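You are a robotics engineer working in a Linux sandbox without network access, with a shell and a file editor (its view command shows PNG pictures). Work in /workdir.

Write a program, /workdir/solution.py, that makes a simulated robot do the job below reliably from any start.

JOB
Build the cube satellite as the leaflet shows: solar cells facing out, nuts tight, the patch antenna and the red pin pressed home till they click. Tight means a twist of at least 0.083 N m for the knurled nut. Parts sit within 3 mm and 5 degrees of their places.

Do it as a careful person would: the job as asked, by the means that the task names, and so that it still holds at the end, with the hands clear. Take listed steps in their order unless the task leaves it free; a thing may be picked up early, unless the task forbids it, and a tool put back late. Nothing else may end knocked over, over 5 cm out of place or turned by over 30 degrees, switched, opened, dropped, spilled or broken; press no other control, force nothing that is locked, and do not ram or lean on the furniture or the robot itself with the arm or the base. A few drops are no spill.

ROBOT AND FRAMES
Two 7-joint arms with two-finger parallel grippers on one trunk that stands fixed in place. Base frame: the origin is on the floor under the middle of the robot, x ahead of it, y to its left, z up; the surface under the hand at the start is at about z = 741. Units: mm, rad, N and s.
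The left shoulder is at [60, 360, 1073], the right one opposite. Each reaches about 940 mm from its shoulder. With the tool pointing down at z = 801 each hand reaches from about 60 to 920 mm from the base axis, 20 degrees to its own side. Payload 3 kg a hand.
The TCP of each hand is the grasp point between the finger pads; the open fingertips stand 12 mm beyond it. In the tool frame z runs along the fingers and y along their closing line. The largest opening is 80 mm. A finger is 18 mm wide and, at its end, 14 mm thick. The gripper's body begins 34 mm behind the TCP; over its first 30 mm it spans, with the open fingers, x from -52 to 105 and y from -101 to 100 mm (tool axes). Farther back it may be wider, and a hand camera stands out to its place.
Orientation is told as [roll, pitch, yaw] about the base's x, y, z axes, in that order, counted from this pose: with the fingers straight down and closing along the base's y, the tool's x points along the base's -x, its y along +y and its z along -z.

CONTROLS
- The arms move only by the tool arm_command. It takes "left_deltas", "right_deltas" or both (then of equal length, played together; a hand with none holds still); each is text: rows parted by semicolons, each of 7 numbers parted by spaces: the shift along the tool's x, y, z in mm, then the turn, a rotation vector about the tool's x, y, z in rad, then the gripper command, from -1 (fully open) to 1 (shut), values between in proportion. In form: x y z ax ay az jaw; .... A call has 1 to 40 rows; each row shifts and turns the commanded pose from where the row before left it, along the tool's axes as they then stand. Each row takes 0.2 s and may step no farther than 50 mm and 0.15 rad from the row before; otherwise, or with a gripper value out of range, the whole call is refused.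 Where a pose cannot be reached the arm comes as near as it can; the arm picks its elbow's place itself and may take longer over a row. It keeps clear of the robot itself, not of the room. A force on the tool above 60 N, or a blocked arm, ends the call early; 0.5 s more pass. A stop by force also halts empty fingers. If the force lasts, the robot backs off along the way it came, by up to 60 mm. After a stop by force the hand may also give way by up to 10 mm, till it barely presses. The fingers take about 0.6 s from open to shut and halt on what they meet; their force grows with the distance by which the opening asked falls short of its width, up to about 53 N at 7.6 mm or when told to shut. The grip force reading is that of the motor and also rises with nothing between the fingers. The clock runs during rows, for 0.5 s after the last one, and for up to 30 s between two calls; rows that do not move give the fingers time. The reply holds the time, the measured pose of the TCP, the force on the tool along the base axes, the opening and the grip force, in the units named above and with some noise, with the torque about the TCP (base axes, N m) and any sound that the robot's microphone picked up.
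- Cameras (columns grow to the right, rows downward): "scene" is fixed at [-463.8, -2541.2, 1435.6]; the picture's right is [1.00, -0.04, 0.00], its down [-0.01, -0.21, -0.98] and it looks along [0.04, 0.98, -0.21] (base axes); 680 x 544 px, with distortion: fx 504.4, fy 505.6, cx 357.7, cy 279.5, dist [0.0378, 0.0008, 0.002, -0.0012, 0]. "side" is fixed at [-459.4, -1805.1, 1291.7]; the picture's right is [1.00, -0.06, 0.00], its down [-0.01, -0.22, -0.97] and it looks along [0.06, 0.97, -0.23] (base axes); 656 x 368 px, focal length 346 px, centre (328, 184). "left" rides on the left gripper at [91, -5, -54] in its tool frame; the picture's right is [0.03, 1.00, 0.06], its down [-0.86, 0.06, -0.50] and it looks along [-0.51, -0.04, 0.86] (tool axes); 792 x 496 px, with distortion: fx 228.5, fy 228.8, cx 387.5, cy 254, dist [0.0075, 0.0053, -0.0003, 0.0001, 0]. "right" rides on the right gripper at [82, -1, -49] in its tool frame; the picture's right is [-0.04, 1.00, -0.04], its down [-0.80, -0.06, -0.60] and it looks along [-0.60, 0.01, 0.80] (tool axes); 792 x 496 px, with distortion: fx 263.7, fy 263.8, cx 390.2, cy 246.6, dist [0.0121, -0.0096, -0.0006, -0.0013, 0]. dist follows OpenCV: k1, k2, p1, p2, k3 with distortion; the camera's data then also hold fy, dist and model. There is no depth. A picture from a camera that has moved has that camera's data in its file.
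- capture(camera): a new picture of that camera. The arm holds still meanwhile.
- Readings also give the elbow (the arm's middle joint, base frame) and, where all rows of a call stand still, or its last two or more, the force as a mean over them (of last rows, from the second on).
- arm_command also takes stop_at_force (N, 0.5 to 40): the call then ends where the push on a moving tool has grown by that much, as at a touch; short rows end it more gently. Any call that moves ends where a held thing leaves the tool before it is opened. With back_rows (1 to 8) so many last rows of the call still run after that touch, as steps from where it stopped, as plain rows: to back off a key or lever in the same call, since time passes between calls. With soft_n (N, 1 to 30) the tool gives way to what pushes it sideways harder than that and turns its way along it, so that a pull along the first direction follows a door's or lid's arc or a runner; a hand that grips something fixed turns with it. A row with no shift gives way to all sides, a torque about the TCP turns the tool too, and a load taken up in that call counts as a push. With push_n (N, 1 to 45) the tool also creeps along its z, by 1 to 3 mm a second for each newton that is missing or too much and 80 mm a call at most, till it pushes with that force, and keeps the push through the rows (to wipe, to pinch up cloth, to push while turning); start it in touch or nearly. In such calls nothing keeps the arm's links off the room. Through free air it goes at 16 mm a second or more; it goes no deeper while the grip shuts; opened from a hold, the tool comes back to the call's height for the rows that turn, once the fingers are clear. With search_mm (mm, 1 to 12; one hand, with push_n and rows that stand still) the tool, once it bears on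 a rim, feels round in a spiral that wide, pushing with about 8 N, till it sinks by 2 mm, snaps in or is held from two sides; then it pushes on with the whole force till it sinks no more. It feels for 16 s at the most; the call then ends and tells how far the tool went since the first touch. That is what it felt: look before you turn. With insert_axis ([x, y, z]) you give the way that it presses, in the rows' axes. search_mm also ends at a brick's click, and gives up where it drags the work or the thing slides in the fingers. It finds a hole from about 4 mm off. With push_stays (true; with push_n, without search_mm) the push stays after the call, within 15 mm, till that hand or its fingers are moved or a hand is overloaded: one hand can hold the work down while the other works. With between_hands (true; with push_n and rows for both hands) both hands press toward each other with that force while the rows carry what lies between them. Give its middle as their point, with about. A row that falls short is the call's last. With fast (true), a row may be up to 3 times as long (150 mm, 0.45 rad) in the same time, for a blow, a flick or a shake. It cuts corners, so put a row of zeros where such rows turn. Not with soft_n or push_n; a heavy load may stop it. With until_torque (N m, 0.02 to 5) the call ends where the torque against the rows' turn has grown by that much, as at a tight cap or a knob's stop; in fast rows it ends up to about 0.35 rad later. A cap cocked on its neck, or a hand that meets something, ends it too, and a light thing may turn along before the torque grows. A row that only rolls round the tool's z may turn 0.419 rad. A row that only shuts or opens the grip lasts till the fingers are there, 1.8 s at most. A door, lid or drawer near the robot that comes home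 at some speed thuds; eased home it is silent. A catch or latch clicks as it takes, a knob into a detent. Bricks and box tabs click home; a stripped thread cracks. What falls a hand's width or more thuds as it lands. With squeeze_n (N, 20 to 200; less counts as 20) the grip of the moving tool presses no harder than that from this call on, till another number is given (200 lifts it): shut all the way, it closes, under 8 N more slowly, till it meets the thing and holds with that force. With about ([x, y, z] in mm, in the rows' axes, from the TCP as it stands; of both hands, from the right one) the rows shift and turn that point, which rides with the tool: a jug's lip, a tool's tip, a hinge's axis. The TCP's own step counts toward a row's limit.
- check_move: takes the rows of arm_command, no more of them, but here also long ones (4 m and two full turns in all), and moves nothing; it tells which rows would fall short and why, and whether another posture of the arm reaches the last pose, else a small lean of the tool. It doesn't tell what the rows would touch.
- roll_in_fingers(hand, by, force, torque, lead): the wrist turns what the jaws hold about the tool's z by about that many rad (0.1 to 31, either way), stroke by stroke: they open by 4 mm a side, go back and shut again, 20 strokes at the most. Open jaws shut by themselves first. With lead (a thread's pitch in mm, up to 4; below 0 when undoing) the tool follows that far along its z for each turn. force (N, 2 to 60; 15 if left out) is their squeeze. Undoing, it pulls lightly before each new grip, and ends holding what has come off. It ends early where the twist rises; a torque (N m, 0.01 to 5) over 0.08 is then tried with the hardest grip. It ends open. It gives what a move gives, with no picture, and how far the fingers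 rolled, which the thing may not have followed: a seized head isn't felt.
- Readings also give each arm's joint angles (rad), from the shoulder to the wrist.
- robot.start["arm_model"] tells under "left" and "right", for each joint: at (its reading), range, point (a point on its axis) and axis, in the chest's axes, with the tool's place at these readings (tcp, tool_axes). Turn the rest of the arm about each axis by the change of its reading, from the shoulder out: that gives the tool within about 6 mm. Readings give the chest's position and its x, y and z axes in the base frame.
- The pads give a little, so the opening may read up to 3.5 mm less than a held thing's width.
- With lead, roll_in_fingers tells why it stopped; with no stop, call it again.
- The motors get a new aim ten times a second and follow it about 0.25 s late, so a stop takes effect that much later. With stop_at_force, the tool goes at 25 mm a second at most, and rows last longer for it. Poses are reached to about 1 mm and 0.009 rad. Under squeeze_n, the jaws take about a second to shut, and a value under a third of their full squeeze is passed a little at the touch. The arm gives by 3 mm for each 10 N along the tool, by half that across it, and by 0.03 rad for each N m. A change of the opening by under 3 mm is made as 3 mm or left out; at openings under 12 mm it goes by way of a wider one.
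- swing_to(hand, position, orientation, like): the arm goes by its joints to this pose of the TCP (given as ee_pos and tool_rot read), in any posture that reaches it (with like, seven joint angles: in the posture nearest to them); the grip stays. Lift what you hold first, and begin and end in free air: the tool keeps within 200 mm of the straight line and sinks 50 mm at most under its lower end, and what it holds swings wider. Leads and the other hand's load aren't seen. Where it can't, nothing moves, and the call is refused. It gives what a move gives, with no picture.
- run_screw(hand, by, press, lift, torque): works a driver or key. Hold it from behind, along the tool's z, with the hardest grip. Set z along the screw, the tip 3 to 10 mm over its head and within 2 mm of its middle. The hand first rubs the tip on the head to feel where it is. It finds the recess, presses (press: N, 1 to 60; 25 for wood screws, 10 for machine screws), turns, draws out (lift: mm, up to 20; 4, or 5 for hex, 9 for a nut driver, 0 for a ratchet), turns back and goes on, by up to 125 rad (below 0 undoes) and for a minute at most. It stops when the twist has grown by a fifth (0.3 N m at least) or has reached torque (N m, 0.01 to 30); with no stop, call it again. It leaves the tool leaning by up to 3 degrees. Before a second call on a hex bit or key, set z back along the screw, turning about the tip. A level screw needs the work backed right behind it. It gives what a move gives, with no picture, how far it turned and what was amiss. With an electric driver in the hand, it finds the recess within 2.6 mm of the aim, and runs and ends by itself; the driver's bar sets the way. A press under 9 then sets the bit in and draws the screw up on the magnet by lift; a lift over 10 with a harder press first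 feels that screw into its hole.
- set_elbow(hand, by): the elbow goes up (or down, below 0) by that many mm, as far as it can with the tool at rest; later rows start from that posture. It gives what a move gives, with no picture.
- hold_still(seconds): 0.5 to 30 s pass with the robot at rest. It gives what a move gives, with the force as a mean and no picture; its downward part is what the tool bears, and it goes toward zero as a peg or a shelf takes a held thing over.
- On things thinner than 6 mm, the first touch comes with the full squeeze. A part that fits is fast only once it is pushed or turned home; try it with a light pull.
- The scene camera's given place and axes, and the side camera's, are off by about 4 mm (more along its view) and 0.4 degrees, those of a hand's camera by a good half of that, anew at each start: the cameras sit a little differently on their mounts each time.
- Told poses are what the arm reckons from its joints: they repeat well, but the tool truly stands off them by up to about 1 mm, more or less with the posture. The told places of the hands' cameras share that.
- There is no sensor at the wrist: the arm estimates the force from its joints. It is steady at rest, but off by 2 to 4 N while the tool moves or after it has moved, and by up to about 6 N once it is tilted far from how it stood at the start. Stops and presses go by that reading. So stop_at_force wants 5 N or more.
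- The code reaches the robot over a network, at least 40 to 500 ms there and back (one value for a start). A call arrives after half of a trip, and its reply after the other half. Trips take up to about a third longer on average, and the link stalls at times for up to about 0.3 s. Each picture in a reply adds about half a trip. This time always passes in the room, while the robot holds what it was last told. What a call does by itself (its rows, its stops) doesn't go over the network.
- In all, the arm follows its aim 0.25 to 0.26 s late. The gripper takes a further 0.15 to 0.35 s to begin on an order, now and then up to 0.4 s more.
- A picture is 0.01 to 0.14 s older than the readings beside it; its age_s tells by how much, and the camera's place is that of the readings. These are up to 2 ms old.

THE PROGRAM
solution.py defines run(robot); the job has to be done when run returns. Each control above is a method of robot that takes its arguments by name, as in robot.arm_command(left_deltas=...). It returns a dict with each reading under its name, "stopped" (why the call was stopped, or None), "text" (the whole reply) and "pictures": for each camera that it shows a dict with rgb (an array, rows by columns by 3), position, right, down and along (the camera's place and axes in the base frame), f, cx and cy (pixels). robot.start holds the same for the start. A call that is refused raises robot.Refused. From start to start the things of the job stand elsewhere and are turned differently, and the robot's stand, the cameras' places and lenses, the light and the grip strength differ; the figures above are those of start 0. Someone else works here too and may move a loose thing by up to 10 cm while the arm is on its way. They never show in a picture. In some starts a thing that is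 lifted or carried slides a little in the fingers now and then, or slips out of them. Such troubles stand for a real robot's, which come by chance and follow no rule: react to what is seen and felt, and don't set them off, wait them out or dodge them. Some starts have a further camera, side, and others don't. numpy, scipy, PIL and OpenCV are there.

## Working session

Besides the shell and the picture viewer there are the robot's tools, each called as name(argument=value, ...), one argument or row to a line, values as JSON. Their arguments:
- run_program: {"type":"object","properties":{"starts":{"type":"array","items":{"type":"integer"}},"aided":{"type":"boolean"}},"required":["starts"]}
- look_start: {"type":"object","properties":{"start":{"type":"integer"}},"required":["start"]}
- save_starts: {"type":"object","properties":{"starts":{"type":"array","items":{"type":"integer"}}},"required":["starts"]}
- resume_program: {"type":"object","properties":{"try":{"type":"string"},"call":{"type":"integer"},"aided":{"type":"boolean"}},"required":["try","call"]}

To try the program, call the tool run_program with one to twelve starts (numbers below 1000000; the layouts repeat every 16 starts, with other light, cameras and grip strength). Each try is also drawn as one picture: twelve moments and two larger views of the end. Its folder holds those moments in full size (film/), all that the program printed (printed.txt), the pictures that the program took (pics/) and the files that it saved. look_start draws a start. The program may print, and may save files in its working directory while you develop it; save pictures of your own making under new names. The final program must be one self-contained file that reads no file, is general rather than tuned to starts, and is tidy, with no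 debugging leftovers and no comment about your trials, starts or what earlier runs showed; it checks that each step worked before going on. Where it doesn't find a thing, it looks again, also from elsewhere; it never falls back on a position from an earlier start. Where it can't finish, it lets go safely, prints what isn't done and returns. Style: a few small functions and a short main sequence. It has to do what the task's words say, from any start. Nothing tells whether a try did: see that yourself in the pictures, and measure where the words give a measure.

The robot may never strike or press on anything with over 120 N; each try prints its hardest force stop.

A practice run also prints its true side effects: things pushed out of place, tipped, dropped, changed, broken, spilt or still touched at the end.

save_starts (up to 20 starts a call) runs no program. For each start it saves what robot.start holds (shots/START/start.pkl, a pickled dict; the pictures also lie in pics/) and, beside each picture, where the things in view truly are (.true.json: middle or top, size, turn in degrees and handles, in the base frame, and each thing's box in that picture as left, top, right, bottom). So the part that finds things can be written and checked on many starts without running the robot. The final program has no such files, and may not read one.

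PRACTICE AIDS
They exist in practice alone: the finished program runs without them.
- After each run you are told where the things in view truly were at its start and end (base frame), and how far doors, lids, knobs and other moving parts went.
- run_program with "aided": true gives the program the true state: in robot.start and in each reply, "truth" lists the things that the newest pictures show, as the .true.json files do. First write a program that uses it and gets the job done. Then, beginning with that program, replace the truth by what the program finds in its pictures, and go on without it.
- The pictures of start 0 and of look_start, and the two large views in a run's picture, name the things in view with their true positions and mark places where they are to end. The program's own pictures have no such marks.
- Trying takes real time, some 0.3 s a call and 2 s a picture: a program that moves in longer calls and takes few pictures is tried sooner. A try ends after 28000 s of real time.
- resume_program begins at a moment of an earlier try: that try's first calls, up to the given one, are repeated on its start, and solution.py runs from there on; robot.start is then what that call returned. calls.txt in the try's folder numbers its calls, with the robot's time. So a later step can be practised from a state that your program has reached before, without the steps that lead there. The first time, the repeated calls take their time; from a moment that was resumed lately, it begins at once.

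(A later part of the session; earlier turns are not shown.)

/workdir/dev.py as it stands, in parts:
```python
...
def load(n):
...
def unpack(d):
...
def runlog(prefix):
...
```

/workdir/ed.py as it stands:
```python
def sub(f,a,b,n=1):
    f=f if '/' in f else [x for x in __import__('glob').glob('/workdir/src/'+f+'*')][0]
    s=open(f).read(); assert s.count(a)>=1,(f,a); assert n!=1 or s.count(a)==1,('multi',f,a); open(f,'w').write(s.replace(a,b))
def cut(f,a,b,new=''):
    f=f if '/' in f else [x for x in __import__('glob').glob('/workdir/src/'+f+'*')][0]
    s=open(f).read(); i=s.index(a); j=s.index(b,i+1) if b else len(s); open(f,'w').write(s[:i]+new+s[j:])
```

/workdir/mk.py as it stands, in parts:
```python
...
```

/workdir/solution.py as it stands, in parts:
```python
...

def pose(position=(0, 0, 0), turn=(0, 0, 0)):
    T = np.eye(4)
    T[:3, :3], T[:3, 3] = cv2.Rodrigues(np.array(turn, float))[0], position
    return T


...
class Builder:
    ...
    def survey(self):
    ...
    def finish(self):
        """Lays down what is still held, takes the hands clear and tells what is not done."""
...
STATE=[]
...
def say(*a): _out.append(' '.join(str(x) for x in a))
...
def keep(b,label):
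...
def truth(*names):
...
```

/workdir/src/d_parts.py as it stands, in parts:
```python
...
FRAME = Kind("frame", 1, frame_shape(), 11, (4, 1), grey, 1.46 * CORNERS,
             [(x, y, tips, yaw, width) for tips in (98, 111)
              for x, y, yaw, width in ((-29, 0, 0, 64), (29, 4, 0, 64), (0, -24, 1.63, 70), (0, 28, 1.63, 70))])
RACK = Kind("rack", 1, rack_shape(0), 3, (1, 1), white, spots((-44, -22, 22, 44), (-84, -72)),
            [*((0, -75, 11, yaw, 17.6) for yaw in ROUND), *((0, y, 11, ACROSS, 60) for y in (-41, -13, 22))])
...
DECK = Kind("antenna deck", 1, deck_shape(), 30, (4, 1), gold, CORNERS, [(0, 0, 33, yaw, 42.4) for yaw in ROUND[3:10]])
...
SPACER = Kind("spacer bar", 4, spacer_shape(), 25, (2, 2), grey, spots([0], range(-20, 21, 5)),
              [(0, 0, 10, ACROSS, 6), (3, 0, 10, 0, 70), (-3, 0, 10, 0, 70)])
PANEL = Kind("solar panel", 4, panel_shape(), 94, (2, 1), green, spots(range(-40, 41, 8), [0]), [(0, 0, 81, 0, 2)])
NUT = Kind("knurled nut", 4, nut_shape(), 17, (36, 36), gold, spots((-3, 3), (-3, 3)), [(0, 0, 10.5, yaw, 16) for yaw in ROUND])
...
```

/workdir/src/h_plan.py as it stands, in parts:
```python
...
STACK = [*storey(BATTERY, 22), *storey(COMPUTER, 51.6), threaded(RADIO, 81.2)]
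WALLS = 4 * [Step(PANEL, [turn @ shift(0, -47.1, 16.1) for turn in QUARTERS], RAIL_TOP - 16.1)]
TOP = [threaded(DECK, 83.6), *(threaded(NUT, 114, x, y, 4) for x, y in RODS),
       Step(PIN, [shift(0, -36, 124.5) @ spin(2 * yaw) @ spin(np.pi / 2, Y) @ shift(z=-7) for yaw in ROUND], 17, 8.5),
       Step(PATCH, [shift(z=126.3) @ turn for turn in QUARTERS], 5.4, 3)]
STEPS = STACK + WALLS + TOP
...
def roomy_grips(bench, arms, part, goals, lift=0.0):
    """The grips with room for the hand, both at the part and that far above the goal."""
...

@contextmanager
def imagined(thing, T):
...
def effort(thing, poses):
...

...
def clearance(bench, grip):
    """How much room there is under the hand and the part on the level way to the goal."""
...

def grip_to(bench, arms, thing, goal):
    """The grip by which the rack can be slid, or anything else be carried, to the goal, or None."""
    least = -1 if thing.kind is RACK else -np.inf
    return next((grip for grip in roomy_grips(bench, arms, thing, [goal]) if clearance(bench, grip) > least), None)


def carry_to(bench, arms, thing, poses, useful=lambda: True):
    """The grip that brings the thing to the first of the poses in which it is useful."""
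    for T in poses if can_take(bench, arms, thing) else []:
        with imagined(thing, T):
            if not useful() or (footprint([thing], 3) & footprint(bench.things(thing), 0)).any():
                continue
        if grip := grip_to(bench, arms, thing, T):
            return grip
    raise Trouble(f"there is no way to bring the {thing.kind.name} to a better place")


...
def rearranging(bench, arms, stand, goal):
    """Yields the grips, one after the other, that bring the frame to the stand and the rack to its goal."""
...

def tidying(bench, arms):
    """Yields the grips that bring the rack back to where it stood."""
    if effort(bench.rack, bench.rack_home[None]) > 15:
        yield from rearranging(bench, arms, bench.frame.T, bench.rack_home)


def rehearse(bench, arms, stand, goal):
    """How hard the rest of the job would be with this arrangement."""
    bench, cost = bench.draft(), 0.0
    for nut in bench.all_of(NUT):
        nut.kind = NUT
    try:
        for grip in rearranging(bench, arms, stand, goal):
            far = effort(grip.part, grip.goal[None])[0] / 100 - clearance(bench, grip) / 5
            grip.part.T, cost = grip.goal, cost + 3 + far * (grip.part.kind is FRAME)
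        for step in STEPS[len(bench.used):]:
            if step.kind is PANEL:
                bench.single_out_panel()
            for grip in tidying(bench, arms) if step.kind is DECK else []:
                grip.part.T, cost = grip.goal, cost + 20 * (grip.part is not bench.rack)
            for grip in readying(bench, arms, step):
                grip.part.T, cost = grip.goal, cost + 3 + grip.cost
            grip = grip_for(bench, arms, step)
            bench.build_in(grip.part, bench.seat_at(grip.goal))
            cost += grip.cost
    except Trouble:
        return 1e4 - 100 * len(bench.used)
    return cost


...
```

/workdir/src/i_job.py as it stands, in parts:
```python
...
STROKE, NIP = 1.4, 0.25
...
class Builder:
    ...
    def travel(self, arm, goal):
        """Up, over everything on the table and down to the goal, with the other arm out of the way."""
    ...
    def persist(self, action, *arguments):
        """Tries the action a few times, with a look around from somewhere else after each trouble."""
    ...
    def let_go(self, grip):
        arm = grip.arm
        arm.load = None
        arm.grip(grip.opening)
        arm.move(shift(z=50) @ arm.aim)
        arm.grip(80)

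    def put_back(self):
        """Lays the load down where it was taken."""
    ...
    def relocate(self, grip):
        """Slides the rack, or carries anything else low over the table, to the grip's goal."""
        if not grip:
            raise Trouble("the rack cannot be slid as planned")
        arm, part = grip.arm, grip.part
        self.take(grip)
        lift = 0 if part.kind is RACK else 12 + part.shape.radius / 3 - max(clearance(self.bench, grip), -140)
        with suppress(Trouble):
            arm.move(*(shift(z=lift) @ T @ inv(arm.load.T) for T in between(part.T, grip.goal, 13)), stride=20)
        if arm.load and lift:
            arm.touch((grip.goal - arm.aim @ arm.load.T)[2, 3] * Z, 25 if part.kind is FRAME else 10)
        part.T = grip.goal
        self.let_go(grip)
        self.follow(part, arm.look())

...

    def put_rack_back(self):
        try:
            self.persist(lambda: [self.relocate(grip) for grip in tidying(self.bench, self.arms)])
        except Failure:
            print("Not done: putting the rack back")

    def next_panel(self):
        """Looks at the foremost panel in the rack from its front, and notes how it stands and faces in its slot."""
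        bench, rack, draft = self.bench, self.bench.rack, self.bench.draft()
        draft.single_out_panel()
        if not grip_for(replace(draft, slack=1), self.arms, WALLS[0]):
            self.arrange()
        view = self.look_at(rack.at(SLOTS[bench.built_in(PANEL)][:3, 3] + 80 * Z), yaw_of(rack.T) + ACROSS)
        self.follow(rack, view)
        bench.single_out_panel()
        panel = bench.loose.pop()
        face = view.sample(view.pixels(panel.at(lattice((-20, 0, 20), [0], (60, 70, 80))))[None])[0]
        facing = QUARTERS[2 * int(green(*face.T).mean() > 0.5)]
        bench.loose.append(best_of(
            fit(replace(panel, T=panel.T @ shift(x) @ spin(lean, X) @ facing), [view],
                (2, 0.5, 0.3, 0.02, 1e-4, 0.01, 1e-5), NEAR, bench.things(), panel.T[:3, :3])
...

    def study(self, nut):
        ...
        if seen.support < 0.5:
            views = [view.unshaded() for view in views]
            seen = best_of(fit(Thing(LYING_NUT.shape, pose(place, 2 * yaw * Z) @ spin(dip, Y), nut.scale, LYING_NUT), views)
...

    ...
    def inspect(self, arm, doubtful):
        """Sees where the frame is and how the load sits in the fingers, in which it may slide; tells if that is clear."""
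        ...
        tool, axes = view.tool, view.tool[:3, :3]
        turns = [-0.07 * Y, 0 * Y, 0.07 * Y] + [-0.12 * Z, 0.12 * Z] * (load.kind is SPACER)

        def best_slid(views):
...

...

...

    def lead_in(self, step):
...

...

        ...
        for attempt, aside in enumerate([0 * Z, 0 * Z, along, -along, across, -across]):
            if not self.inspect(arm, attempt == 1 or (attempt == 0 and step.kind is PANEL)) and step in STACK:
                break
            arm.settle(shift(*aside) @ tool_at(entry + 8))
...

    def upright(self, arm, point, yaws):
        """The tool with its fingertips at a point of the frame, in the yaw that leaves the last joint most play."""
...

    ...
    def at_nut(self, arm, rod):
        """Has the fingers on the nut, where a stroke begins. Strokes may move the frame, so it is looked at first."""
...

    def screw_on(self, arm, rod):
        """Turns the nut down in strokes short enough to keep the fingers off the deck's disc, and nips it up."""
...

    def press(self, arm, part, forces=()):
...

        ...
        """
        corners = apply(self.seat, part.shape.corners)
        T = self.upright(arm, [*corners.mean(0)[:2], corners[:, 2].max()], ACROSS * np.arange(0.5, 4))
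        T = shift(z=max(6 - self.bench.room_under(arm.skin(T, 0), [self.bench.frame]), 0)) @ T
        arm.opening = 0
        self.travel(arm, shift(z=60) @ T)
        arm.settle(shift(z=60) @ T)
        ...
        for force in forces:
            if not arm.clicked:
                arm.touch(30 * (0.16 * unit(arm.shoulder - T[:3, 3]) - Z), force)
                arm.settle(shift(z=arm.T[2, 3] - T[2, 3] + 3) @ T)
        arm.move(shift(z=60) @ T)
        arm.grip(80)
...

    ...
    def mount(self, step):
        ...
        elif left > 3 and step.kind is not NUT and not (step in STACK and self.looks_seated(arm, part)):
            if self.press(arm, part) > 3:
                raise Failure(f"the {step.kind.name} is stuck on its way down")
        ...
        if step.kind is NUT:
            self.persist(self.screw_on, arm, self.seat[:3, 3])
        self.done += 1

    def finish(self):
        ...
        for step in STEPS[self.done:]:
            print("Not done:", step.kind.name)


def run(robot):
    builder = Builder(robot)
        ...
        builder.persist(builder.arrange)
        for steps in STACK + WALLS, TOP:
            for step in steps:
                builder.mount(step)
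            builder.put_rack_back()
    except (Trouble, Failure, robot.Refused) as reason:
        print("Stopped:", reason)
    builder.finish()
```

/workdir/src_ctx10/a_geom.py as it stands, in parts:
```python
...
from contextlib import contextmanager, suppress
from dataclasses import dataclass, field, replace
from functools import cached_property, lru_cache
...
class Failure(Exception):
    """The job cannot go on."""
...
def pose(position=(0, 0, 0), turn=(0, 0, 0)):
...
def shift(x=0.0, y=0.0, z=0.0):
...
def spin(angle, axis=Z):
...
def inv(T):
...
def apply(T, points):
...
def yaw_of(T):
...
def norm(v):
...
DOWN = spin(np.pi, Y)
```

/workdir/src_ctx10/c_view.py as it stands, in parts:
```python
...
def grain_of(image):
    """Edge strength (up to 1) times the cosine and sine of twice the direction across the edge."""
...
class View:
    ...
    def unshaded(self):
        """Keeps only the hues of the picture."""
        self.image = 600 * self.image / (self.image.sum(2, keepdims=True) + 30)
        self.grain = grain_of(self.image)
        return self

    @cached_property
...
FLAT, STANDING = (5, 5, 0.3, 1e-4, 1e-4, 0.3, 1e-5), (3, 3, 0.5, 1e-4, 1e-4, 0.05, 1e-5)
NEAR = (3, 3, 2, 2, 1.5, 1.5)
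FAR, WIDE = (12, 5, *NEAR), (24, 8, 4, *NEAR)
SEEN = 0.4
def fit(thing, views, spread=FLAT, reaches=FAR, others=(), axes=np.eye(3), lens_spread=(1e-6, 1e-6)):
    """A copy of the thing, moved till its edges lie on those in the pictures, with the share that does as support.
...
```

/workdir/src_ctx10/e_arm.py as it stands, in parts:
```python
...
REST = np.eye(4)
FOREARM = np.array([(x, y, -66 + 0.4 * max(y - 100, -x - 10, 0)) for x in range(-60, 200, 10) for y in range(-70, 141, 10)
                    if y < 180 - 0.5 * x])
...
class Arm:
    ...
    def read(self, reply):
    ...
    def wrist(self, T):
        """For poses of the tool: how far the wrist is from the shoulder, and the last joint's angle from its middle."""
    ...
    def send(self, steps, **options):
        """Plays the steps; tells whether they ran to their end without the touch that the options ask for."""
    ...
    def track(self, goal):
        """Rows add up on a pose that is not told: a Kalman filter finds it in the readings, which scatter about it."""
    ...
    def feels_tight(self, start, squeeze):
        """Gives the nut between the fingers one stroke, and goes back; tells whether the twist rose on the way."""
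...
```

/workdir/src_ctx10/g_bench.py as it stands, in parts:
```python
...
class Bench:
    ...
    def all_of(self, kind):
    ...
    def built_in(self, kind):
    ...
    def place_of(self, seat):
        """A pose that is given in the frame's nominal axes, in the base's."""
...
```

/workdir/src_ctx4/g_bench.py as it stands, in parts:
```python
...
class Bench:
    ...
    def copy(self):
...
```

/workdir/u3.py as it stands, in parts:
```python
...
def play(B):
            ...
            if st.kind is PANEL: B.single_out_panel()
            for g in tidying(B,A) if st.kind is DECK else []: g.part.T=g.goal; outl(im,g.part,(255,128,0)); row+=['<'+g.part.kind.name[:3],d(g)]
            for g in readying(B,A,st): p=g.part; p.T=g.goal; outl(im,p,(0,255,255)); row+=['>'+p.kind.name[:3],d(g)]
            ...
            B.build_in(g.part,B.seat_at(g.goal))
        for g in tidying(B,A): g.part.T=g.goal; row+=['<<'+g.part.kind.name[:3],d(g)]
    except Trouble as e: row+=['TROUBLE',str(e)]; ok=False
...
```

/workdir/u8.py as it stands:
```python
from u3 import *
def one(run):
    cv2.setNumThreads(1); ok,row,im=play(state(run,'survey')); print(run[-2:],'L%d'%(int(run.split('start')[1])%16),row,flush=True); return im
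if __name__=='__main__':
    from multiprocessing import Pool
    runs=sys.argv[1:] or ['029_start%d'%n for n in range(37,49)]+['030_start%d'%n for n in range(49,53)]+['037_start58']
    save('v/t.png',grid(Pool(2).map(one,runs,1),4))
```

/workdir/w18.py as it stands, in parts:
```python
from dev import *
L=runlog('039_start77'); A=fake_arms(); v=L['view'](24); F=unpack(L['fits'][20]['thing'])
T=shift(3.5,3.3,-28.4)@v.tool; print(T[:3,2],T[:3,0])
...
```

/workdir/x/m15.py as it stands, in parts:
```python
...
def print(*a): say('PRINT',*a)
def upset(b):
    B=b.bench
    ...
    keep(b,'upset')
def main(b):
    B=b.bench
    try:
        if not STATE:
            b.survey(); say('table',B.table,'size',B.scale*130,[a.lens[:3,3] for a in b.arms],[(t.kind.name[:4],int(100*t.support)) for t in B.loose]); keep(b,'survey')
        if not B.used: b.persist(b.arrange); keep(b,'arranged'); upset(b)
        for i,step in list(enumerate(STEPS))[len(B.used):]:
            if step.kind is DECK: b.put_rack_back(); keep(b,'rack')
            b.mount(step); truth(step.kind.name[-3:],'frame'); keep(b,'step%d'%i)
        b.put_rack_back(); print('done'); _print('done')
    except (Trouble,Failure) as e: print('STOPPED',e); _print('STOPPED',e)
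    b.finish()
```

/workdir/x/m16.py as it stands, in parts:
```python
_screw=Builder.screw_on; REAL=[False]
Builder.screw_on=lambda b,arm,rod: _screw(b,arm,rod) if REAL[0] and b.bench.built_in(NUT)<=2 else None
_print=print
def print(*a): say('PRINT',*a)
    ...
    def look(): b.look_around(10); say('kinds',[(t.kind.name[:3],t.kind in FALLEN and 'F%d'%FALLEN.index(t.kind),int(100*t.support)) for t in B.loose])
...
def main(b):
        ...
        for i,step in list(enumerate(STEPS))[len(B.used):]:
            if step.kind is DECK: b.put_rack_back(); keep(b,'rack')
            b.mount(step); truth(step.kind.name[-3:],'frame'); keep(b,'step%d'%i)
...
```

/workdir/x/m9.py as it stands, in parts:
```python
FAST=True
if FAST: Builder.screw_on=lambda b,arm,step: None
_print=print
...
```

View /workdir/v/t.png

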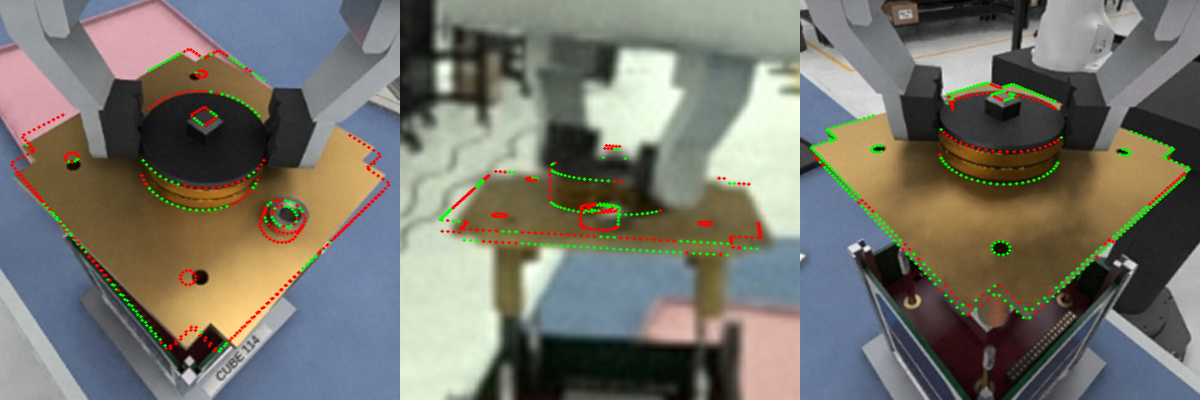

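```bash
cd /workdir; export OMP_NUM_THREADS=1; python3 - <<'E'
from ed import *
# lying nuts: raw and hue pictures together
sub('a_geom','from dataclasses','from copy import copy\nfrom dataclasses')
sub('c_view','''        """Keeps only the hues of the picture."""
        self.image = 600 * self.image / (self.image.sum(2, keepdims=True) + 30)
        self.grain = grain_of(self.image)
        return self
''','''        """The same view with only the hues of the picture."""
        view = copy(self)
        view.image = 600 * self.image / (self.image.sum(2, keepdims=True) + 30)
        view.grain = grain_of(view.image)
        return view
''')
sub('i_job','views = [view.unshaded() for view in views]','views += [view.unshaded() for view in views]')
# deck turned in the fingers
sub('i_job','''[-0.12 * Z, 0.12 * Z] * (load.kind is SPACER)''','''[side * 4.2 / load.shape.radius * Z for side in (-1, 1) if load.kind in (SPACER, DECK)]''')
sub('i_job','''        turns = [-0.07 * Y, 0 * Y, 0.07 * Y] + [side''','''        turns = [-0.07 * Y, 0 * Y, 0.07 * Y]
        turns += [side''')
sub('i_job','''            if not self.inspect(arm, attempt == 1 or (attempt == 0 and step.kind is PANEL)) and step in STACK:
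''','''            clear = self.inspect(arm, attempt == 1 or (attempt == 0 and step.kind is PANEL))
            if not clear and (step in STACK or step.kind is DECK):
''')
# half-built frame is slid
cut('h_plan','def grip_to(','def carry_to(','''def must_slide(bench, thing):
    """The rack and the half-built frame would tilt in the fingers if they were lifted."""
    return thing.kind is RACK or (thing.kind is FRAME and len(bench.used) > 0 and not bench.built_in(NUT))


def grip_to(bench, arms, thing, goal):
    """The grip by which the thing can be slid or carried to the goal, or None."""
    least = -1 if must_slide(bench, thing) else -np.inf
    return next((grip for grip in roomy_grips(bench, arms, thing, [goal]) if clearance(bench, grip) > least), None)


''')
sub('i_job','''        """Slides the rack, or carries anything else low over the table, to the grip's goal."""''','''        """Slides the thing, or carries it low over the table, to the grip's goal."""''')
sub('i_job','lift = 0 if part.kind is RACK else','lift = 0 if must_slide(self.bench, part) else')
cut('i_job','    def put_rack_back','    def next_panel','''    def put_rack_back(self):
        for grip in tidying(self.bench, self.arms):
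            self.relocate(grip)

''')
sub('i_job','''        for steps in STACK + WALLS, TOP:
            for step in steps:
                builder.mount(step)
            builder.put_rack_back()
''','''        for steps in STACK + WALLS, TOP:
            for step in steps:
                builder.mount(step)
            with suppress(Failure):
                builder.persist(builder.put_rack_back)
''')
sub('h_plan','''def tidying(bench, arms):
    """Yields the grips that bring the rack back to where it stood."""
    if effort(bench.rack, bench.rack_home[None]) > 15:
''','''def rack_is_away(bench):
    return bench.rack_home is not None and all(effort(rack, bench.rack_home[None]) > 15 for rack in bench.all_of(RACK))


def tidying(bench, arms):
    """Yields the grips that bring the rack back to where it stood."""
    if rack_is_away(bench):
''')
sub('i_job','''            print("Not done:", step.kind.name)
''','''            print("Not done:", step.kind.name)
        if rack_is_away(self.bench):
            print("Not done: putting the rack back")
''')
# nuts
cut('i_job','    def upright(','    @contextmanager','''    def arm_at_seat(self):
        """The arm at work if it reaches the seat with its tool upright, else the nearer one."""
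        place = self.bench.place_of(self.seat)[:2, 3]
        return min(self.arms, key=lambda arm: max(norm(place - arm.shoulder[:2]), 770) - (arm is self.grip.arm))

    def upright(self, arm, point, yaws):
        """The tool with its fingertips at a point of the frame, in the yaw that leaves the last joint most play."""
        poses = [shift(z=12) @ self.bench.place_of(pose(point, yaw * Z)) @ DOWN for yaw in yaws]
        return min(poses, key=lambda T: abs(arm.wrist(T)[1]))

''')
cut('i_job','    def screw_on(','        corners = apply(self.seat','''    def screw_on(self, batches):
        """Turns the nut down in strokes short enough to keep the fingers off the deck's disc, and nips it up.

        A nut that is down may take the frame along, so the frame is watched during the later strokes.
        """
        arm = self.arm_at_seat()
        stroke = [0, *4 * [spin(STROKE / 4)], 21, *4 * [spin(-STROKE / 4)]]
        for batch in batches:
            with self.at_nut(arm, self.seat[:3, 3]) as start:
                if batch < 4:
                    arm.send(4 * stroke, squeeze_n=20)
                    continue
                if all(arm.feels_tight(start, min(5 * batch, 45)) for _ in range(2)):
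                    arm.send([0, shift(z=6), REST, *5 * [spin(NIP / 5)], REST, shift(z=-6), REST], squeeze_n=200)
                    return arm.track(start @ spin(NIP))
                for _ in range(4):
                    arm.send(stroke, squeeze_n=20)
                    if fit(self.bench.frame, [arm.look()], STANDING, NEAR).support < SEEN:
                        break
        raise Failure("the nut does not get tight")

    def press(self, part, forces=()):
        """Presses on the part with shut fingers; tells whether it clicks under these forces or, without any, is down.

        The arm gives way outwards under a push, so the push is aimed a little inwards.
        """
        arm = self.arm_at_seat()
''')
sub('i_job','''        arm.opening = 0
        self.travel(arm, shift(z=60) @ T)''','''        arm.opening, arm.clicked = 0, False
        self.travel(arm, shift(z=60) @ T)''')
sub('i_job','''        arm.grip(80)
        return left
''','''        arm.grip(80)
        return arm.clicked if forces else left < 3
''')
sub('i_job','''            if not arm.clicked:
                self.press(arm, part, (15, 28, 40, 40))
            if not arm.clicked:
''','''            if not (arm.clicked or self.press(part, (15, 28, 40, 40))):
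''')
sub('i_job','if self.press(arm, part) > 3:','if not self.press(part):')
sub('i_job','self.persist(self.screw_on, arm, self.seat[:3, 3])','self.persist(self.screw_on, iter(range(16)))')
sub('e_arm','for x in range(-60, 200, 10) for y in range(-70, 141, 10)','for x in range(-70, 200, 10) for y in range(-70, 151, 10)')
for f in 'm9','m15','m16':
    s=open(f'x/{f}.py').read().replace('b.put_rack_back()','tidy(b)').replace('lambda b,arm,step: None','lambda b,n: None').replace('lambda b,arm,rod: _screw(b,arm,rod)','lambda b,n: _screw(b,n)')
    open(f'x/{f}.py','w').write(s+'''def tidy(b):
    with suppress(Failure): b.persist(b.put_rack_back)
''')
E
cat > w19.py <<'E'
from dev import *
L=runlog('039_start77'); f=L['fits'][334]; g=unpack(f['given']); v=L['view'](74); load=replace(g,T=inv(v.tool)@g.T); print(load.shape.radius, SPACER.shape.radius)
for a in(-.12,-.09,-.06,-.04,.06): r=fit(replace(load,T=v.tool@spin(a)@load.T),[v],(1,.7,3,.02,.04,.02,1e-5),FAR[1:],axes=v.tool[:3,:3]); print(a,round(r.support,2),np.degrees(yaw_of(r.T)).round(1))
E
python3 w19.py; python3 u8.py | cut -c1-200
```

```text
64.59729096486942 34.23448553724738
-0.12 0.4 7.0
-0.09 0.7 4.9
-0.06 0.73 4.6
-0.04 0.68 4.2
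0.06 0.29 -2.5
38 L6 7s [712. 722.] >fra l3 >red r11 >fra l3 | ba:l5 co:l10 >red r2 re:l13 11s
37 L5 11s [657. 730.] >red r2 >rac r14 >fra l3 | ENDS sp:r4 <rac r4 re:r12 12s
40 L8 11s [690. 710.] >red l2 >rac r12 >fra l4 | ENDS sp:r4 <rac r6 >red l4 re:r13 12s
41 L9 23s [723. 692.] >fra r3 >rac r12 >fra l3 | <rac r5 >red l15 re:l13 25s
42 L10 4s [662. 724.] >rac r12 >fra l3 | <rac r4 >rac r4 >red r11 re:r12 <<rac r4 5s
43 L11 5s [689. 729.] >rac r12 >fra l3 | ENDS sp:r5 <rac r4 >red l7 re:l13 6s
44 L12 14s [583. 736.] >spa r1 >fra l3 >rac r13 | <rac r5 re:r12 15s
45 L13 20s [695. 705.] >fra r3 >red l11 >rac r12 >fra r3 | ENDS sp:r4 <rac r5 >red l5 re:r12 22s
46 L14 4s [724. 694.] >red r2 >rac r12 >fra l16 | <rac r4 >red r2 re:r13 5s
47 L15 19s [694. 724.] >red l2 >fra r3 >rac r12 >fra l3 | ENDS sp:l9 <rac r5 re:l13 20s
39 L7 117s [686. 696.] >fra l3 >rac l14 >fra l3 | <rac r10 >red r4 re:r13 118s
49 L1 49s [705. 662.] >spa r1 >red l2 >fra r3 >rac r12 >fra r3 | ba:l11 <rac l8 re:l13 51s
50 L2 6s [688. 677.] >fra l6 | ba:l14 co:l4 re:l12 7s
51 L3 9s [649. 742.] >fra l3 >rac l12 >fra l3 | <rac r4 >red r2 re:r13 12s
52 L4 4s [617. 725.] >fra l3 >rac r14 | <rac r8 >red r2 re:r13 5s
58 L10 6s [675. 727.] >rac r12 >fra l3 | <rac r4 >rac r4 >red r12 re:r12 <<rac r4 7s
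48 L0 208s [677. 655.] >spa r4 >fra l4 >rac r12 >fra l3 | ba:l13 ENDS sp:r6 <rac r7 >red r3 re:r13 210s
```

```bash
cd /workdir; export OMP_NUM_THREADS=1; python3 - <<'E'
from ed import *
cut('h_plan','def tidying(','def rehearse(','''def tidying(bench, arms):
    """Yields the grips that bring the emptied rack back: at once if its way is free, else after the last step."""
    emptied, last = (len(bench.used) == len(steps) for steps in (STACK + WALLS, STEPS))
    if rack_is_away(bench) and (last or (emptied and grip_to(bench, arms, bench.rack, bench.rack_home))):
        yield from rearranging(bench, arms, bench.frame.T, bench.rack_home)


''')
sub('h_plan','''            for grip in tidying(bench, arms) if step.kind is DECK else []:
                grip.part.T, cost = grip.goal, cost + 20 * (grip.part is not bench.rack)
''','')
sub('h_plan','''            cost += grip.cost
    except''','''            cost += grip.cost
            for grip in tidying(bench, arms):
                grip.part.T, cost = grip.goal, cost + 20 * (grip.part is not bench.rack)
    except''')
sub('i_job','''        for steps in STACK + WALLS, TOP:
            for step in steps:
                builder.mount(step)
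''','''        for step in STEPS:
            builder.mount(step)
''')
sub('/workdir/u3.py',"            for g in tidying(B,A) if st.kind is DECK else []:","            for g in tidying(B,A):")
E
timeout 570 python3 u8.py 029_start48 029_start39 038_start64 039_start80 039_start71 038_start55 038_start65 039_start69 039_start72 039_start73 039_start74 039_start75 039_start76 039_start77 039_start78 039_start79 038_start66 038_start67 | cut -c1-200
```

```text
39 L7 17s [686. 696.] >fra l3 >rac l14 >fra l3 | <rac r10 >red r4 re:r13 18s
64 L0 23s [691. 659.] >fra r3 >rac r13 >fra r3 | ba:l13 <rac r7 >red r3 re:r13 24s
48 L0 72s [677. 655.] >spa r4 >fra l4 >rac r12 >fra l3 | ba:l13 ENDS sp:r6 <rac r7 >red r3 re:r13 73s
80 L0 39s [726. 631.] >fra r3 >rac r13 >fra r3 | ba:l13 >red r3 re:r13 <<fra r1 <<rac r7 <<fra r1 41s
71 L7 17s [683. 683.] >fra l3 >rac r14 >fra l3 | <rac r9 >red r4 re:r13 18s
55 L7 17s [693. 672.] >fra l3 >rac r14 >fra l3 | <rac r9 >red r4 re:r13 18s
69 L5 15s [657. 730.] >red r2 >rac r19 >fra l3 | <rac r4 re:r12 16s
65 L1 29s [699. 667.] >spa r1 >red l2 >fra r3 >rac l14 >fra r3 | ba:l11 <rac l9 re:l13 31s
72 L8 12s [657. 730.] >red l2 >fra l4 >rac r12 | <rac r6 >red r2 re:r13 13s
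74 L10 10s [662. 724.] >rac r12 >fra l3 | <rac r4 >rac r4 >red r12 re:r12 <<rac r4 11s
75 L11 4s [680. 721.] >rac r12 >fra l3 | ENDS sp:r5 <rac r4 >red l4 re:l13 5s
76 L12 9s [626. 732.] >spa r1 >spa r3 >fra l3 >rac l12 >fra l3 | <rac r5 re:r12 11s
73 L9 39s [722. 692.] >fra r3 >rac r12 >fra l3 | <rac r5 >red l15 re:l13 41s
78 L14 4s [724. 694.] >red r2 >rac r12 >fra l16 | <rac r4 re:r13 5s
77 L13 31s [695. 705.] >fra r3 >red l11 >rac r12 >fra r3 | ENDS sp:r4 <rac r5 >red l7 re:l14 33s
66 L2 7s [707. 727.] >rac r12 >fra l6 | ba:l14 co:l4 <rac r4 >red l2 re:l13 8s
79 L15 36s [649. 742.] >red l2 >fra r3 >rac r12 | ENDS sp:l9 <rac r5 re:r13 pa:l4 38s
67 L3 6s [649. 742.] >fra l3 >rac l12 >fra l3 | <rac r4 >red r2 re:r13 9s
```

```bash
cd /workdir; python3 - <<'E'
import json
cams=[json.load(open(f'runs/039_start{n}/pics/000_left.json'))['position'][:2] for n in(68,79,80)]
s=open('x/m15.py').read(); up=s[s.index('def upset'):s.index('def main')]
open('x/m17.py','w').write(f'''CAMS={cams}
_screw=Builder.screw_on; REAL=[False]
Builder.screw_on=lambda b,n: _screw(b,n) if REAL[0] else None
_print=print
def print(*a): say('PRINT',*a)
'''+up+'''def main(b):
    B=b.bench; cam=b.robot.start['pictures']['left']['position']; REAL[0]=any(abs(cam[0]-x)+abs(cam[1]-y)<.5 for x,y in CAMS)
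    try:
        if not STATE:
            b.survey(); say('table',B.table,'size',B.scale*130,[a.lens[:3,3] for a in b.arms],[(t.kind.name[:4],int(100*t.support)) for t in B.loose]); keep(b,'survey')
        if not B.used: b.persist(b.arrange); keep(b,'arranged')
        if not REAL[0] and int(cam[0]*10)%4==0: print('UPSET'); upset(b)
        for i,step in list(enumerate(STEPS))[len(B.used):]:
            b.mount(step); truth(step.kind.name[-3:],'frame'); keep(b,'step%d'%i)
            if i==17 and not REAL[0] and rack_is_away(B) and not grip_to(B,b.arms,B.rack,B.rack_home): print('rack left'); continue
            with suppress(Failure): b.persist(b.put_rack_back)
        print('done'); _print('done')
    except (Trouble,Failure) as e: print('STOPPED',e); _print('STOPPED',e)
    b.finish()
''')
E
python3 mk.py x/m17.py; python3 -m pyflakes solution.py 2>&1 | head -5
```

```text
python3.13: No module named pyflakes
```

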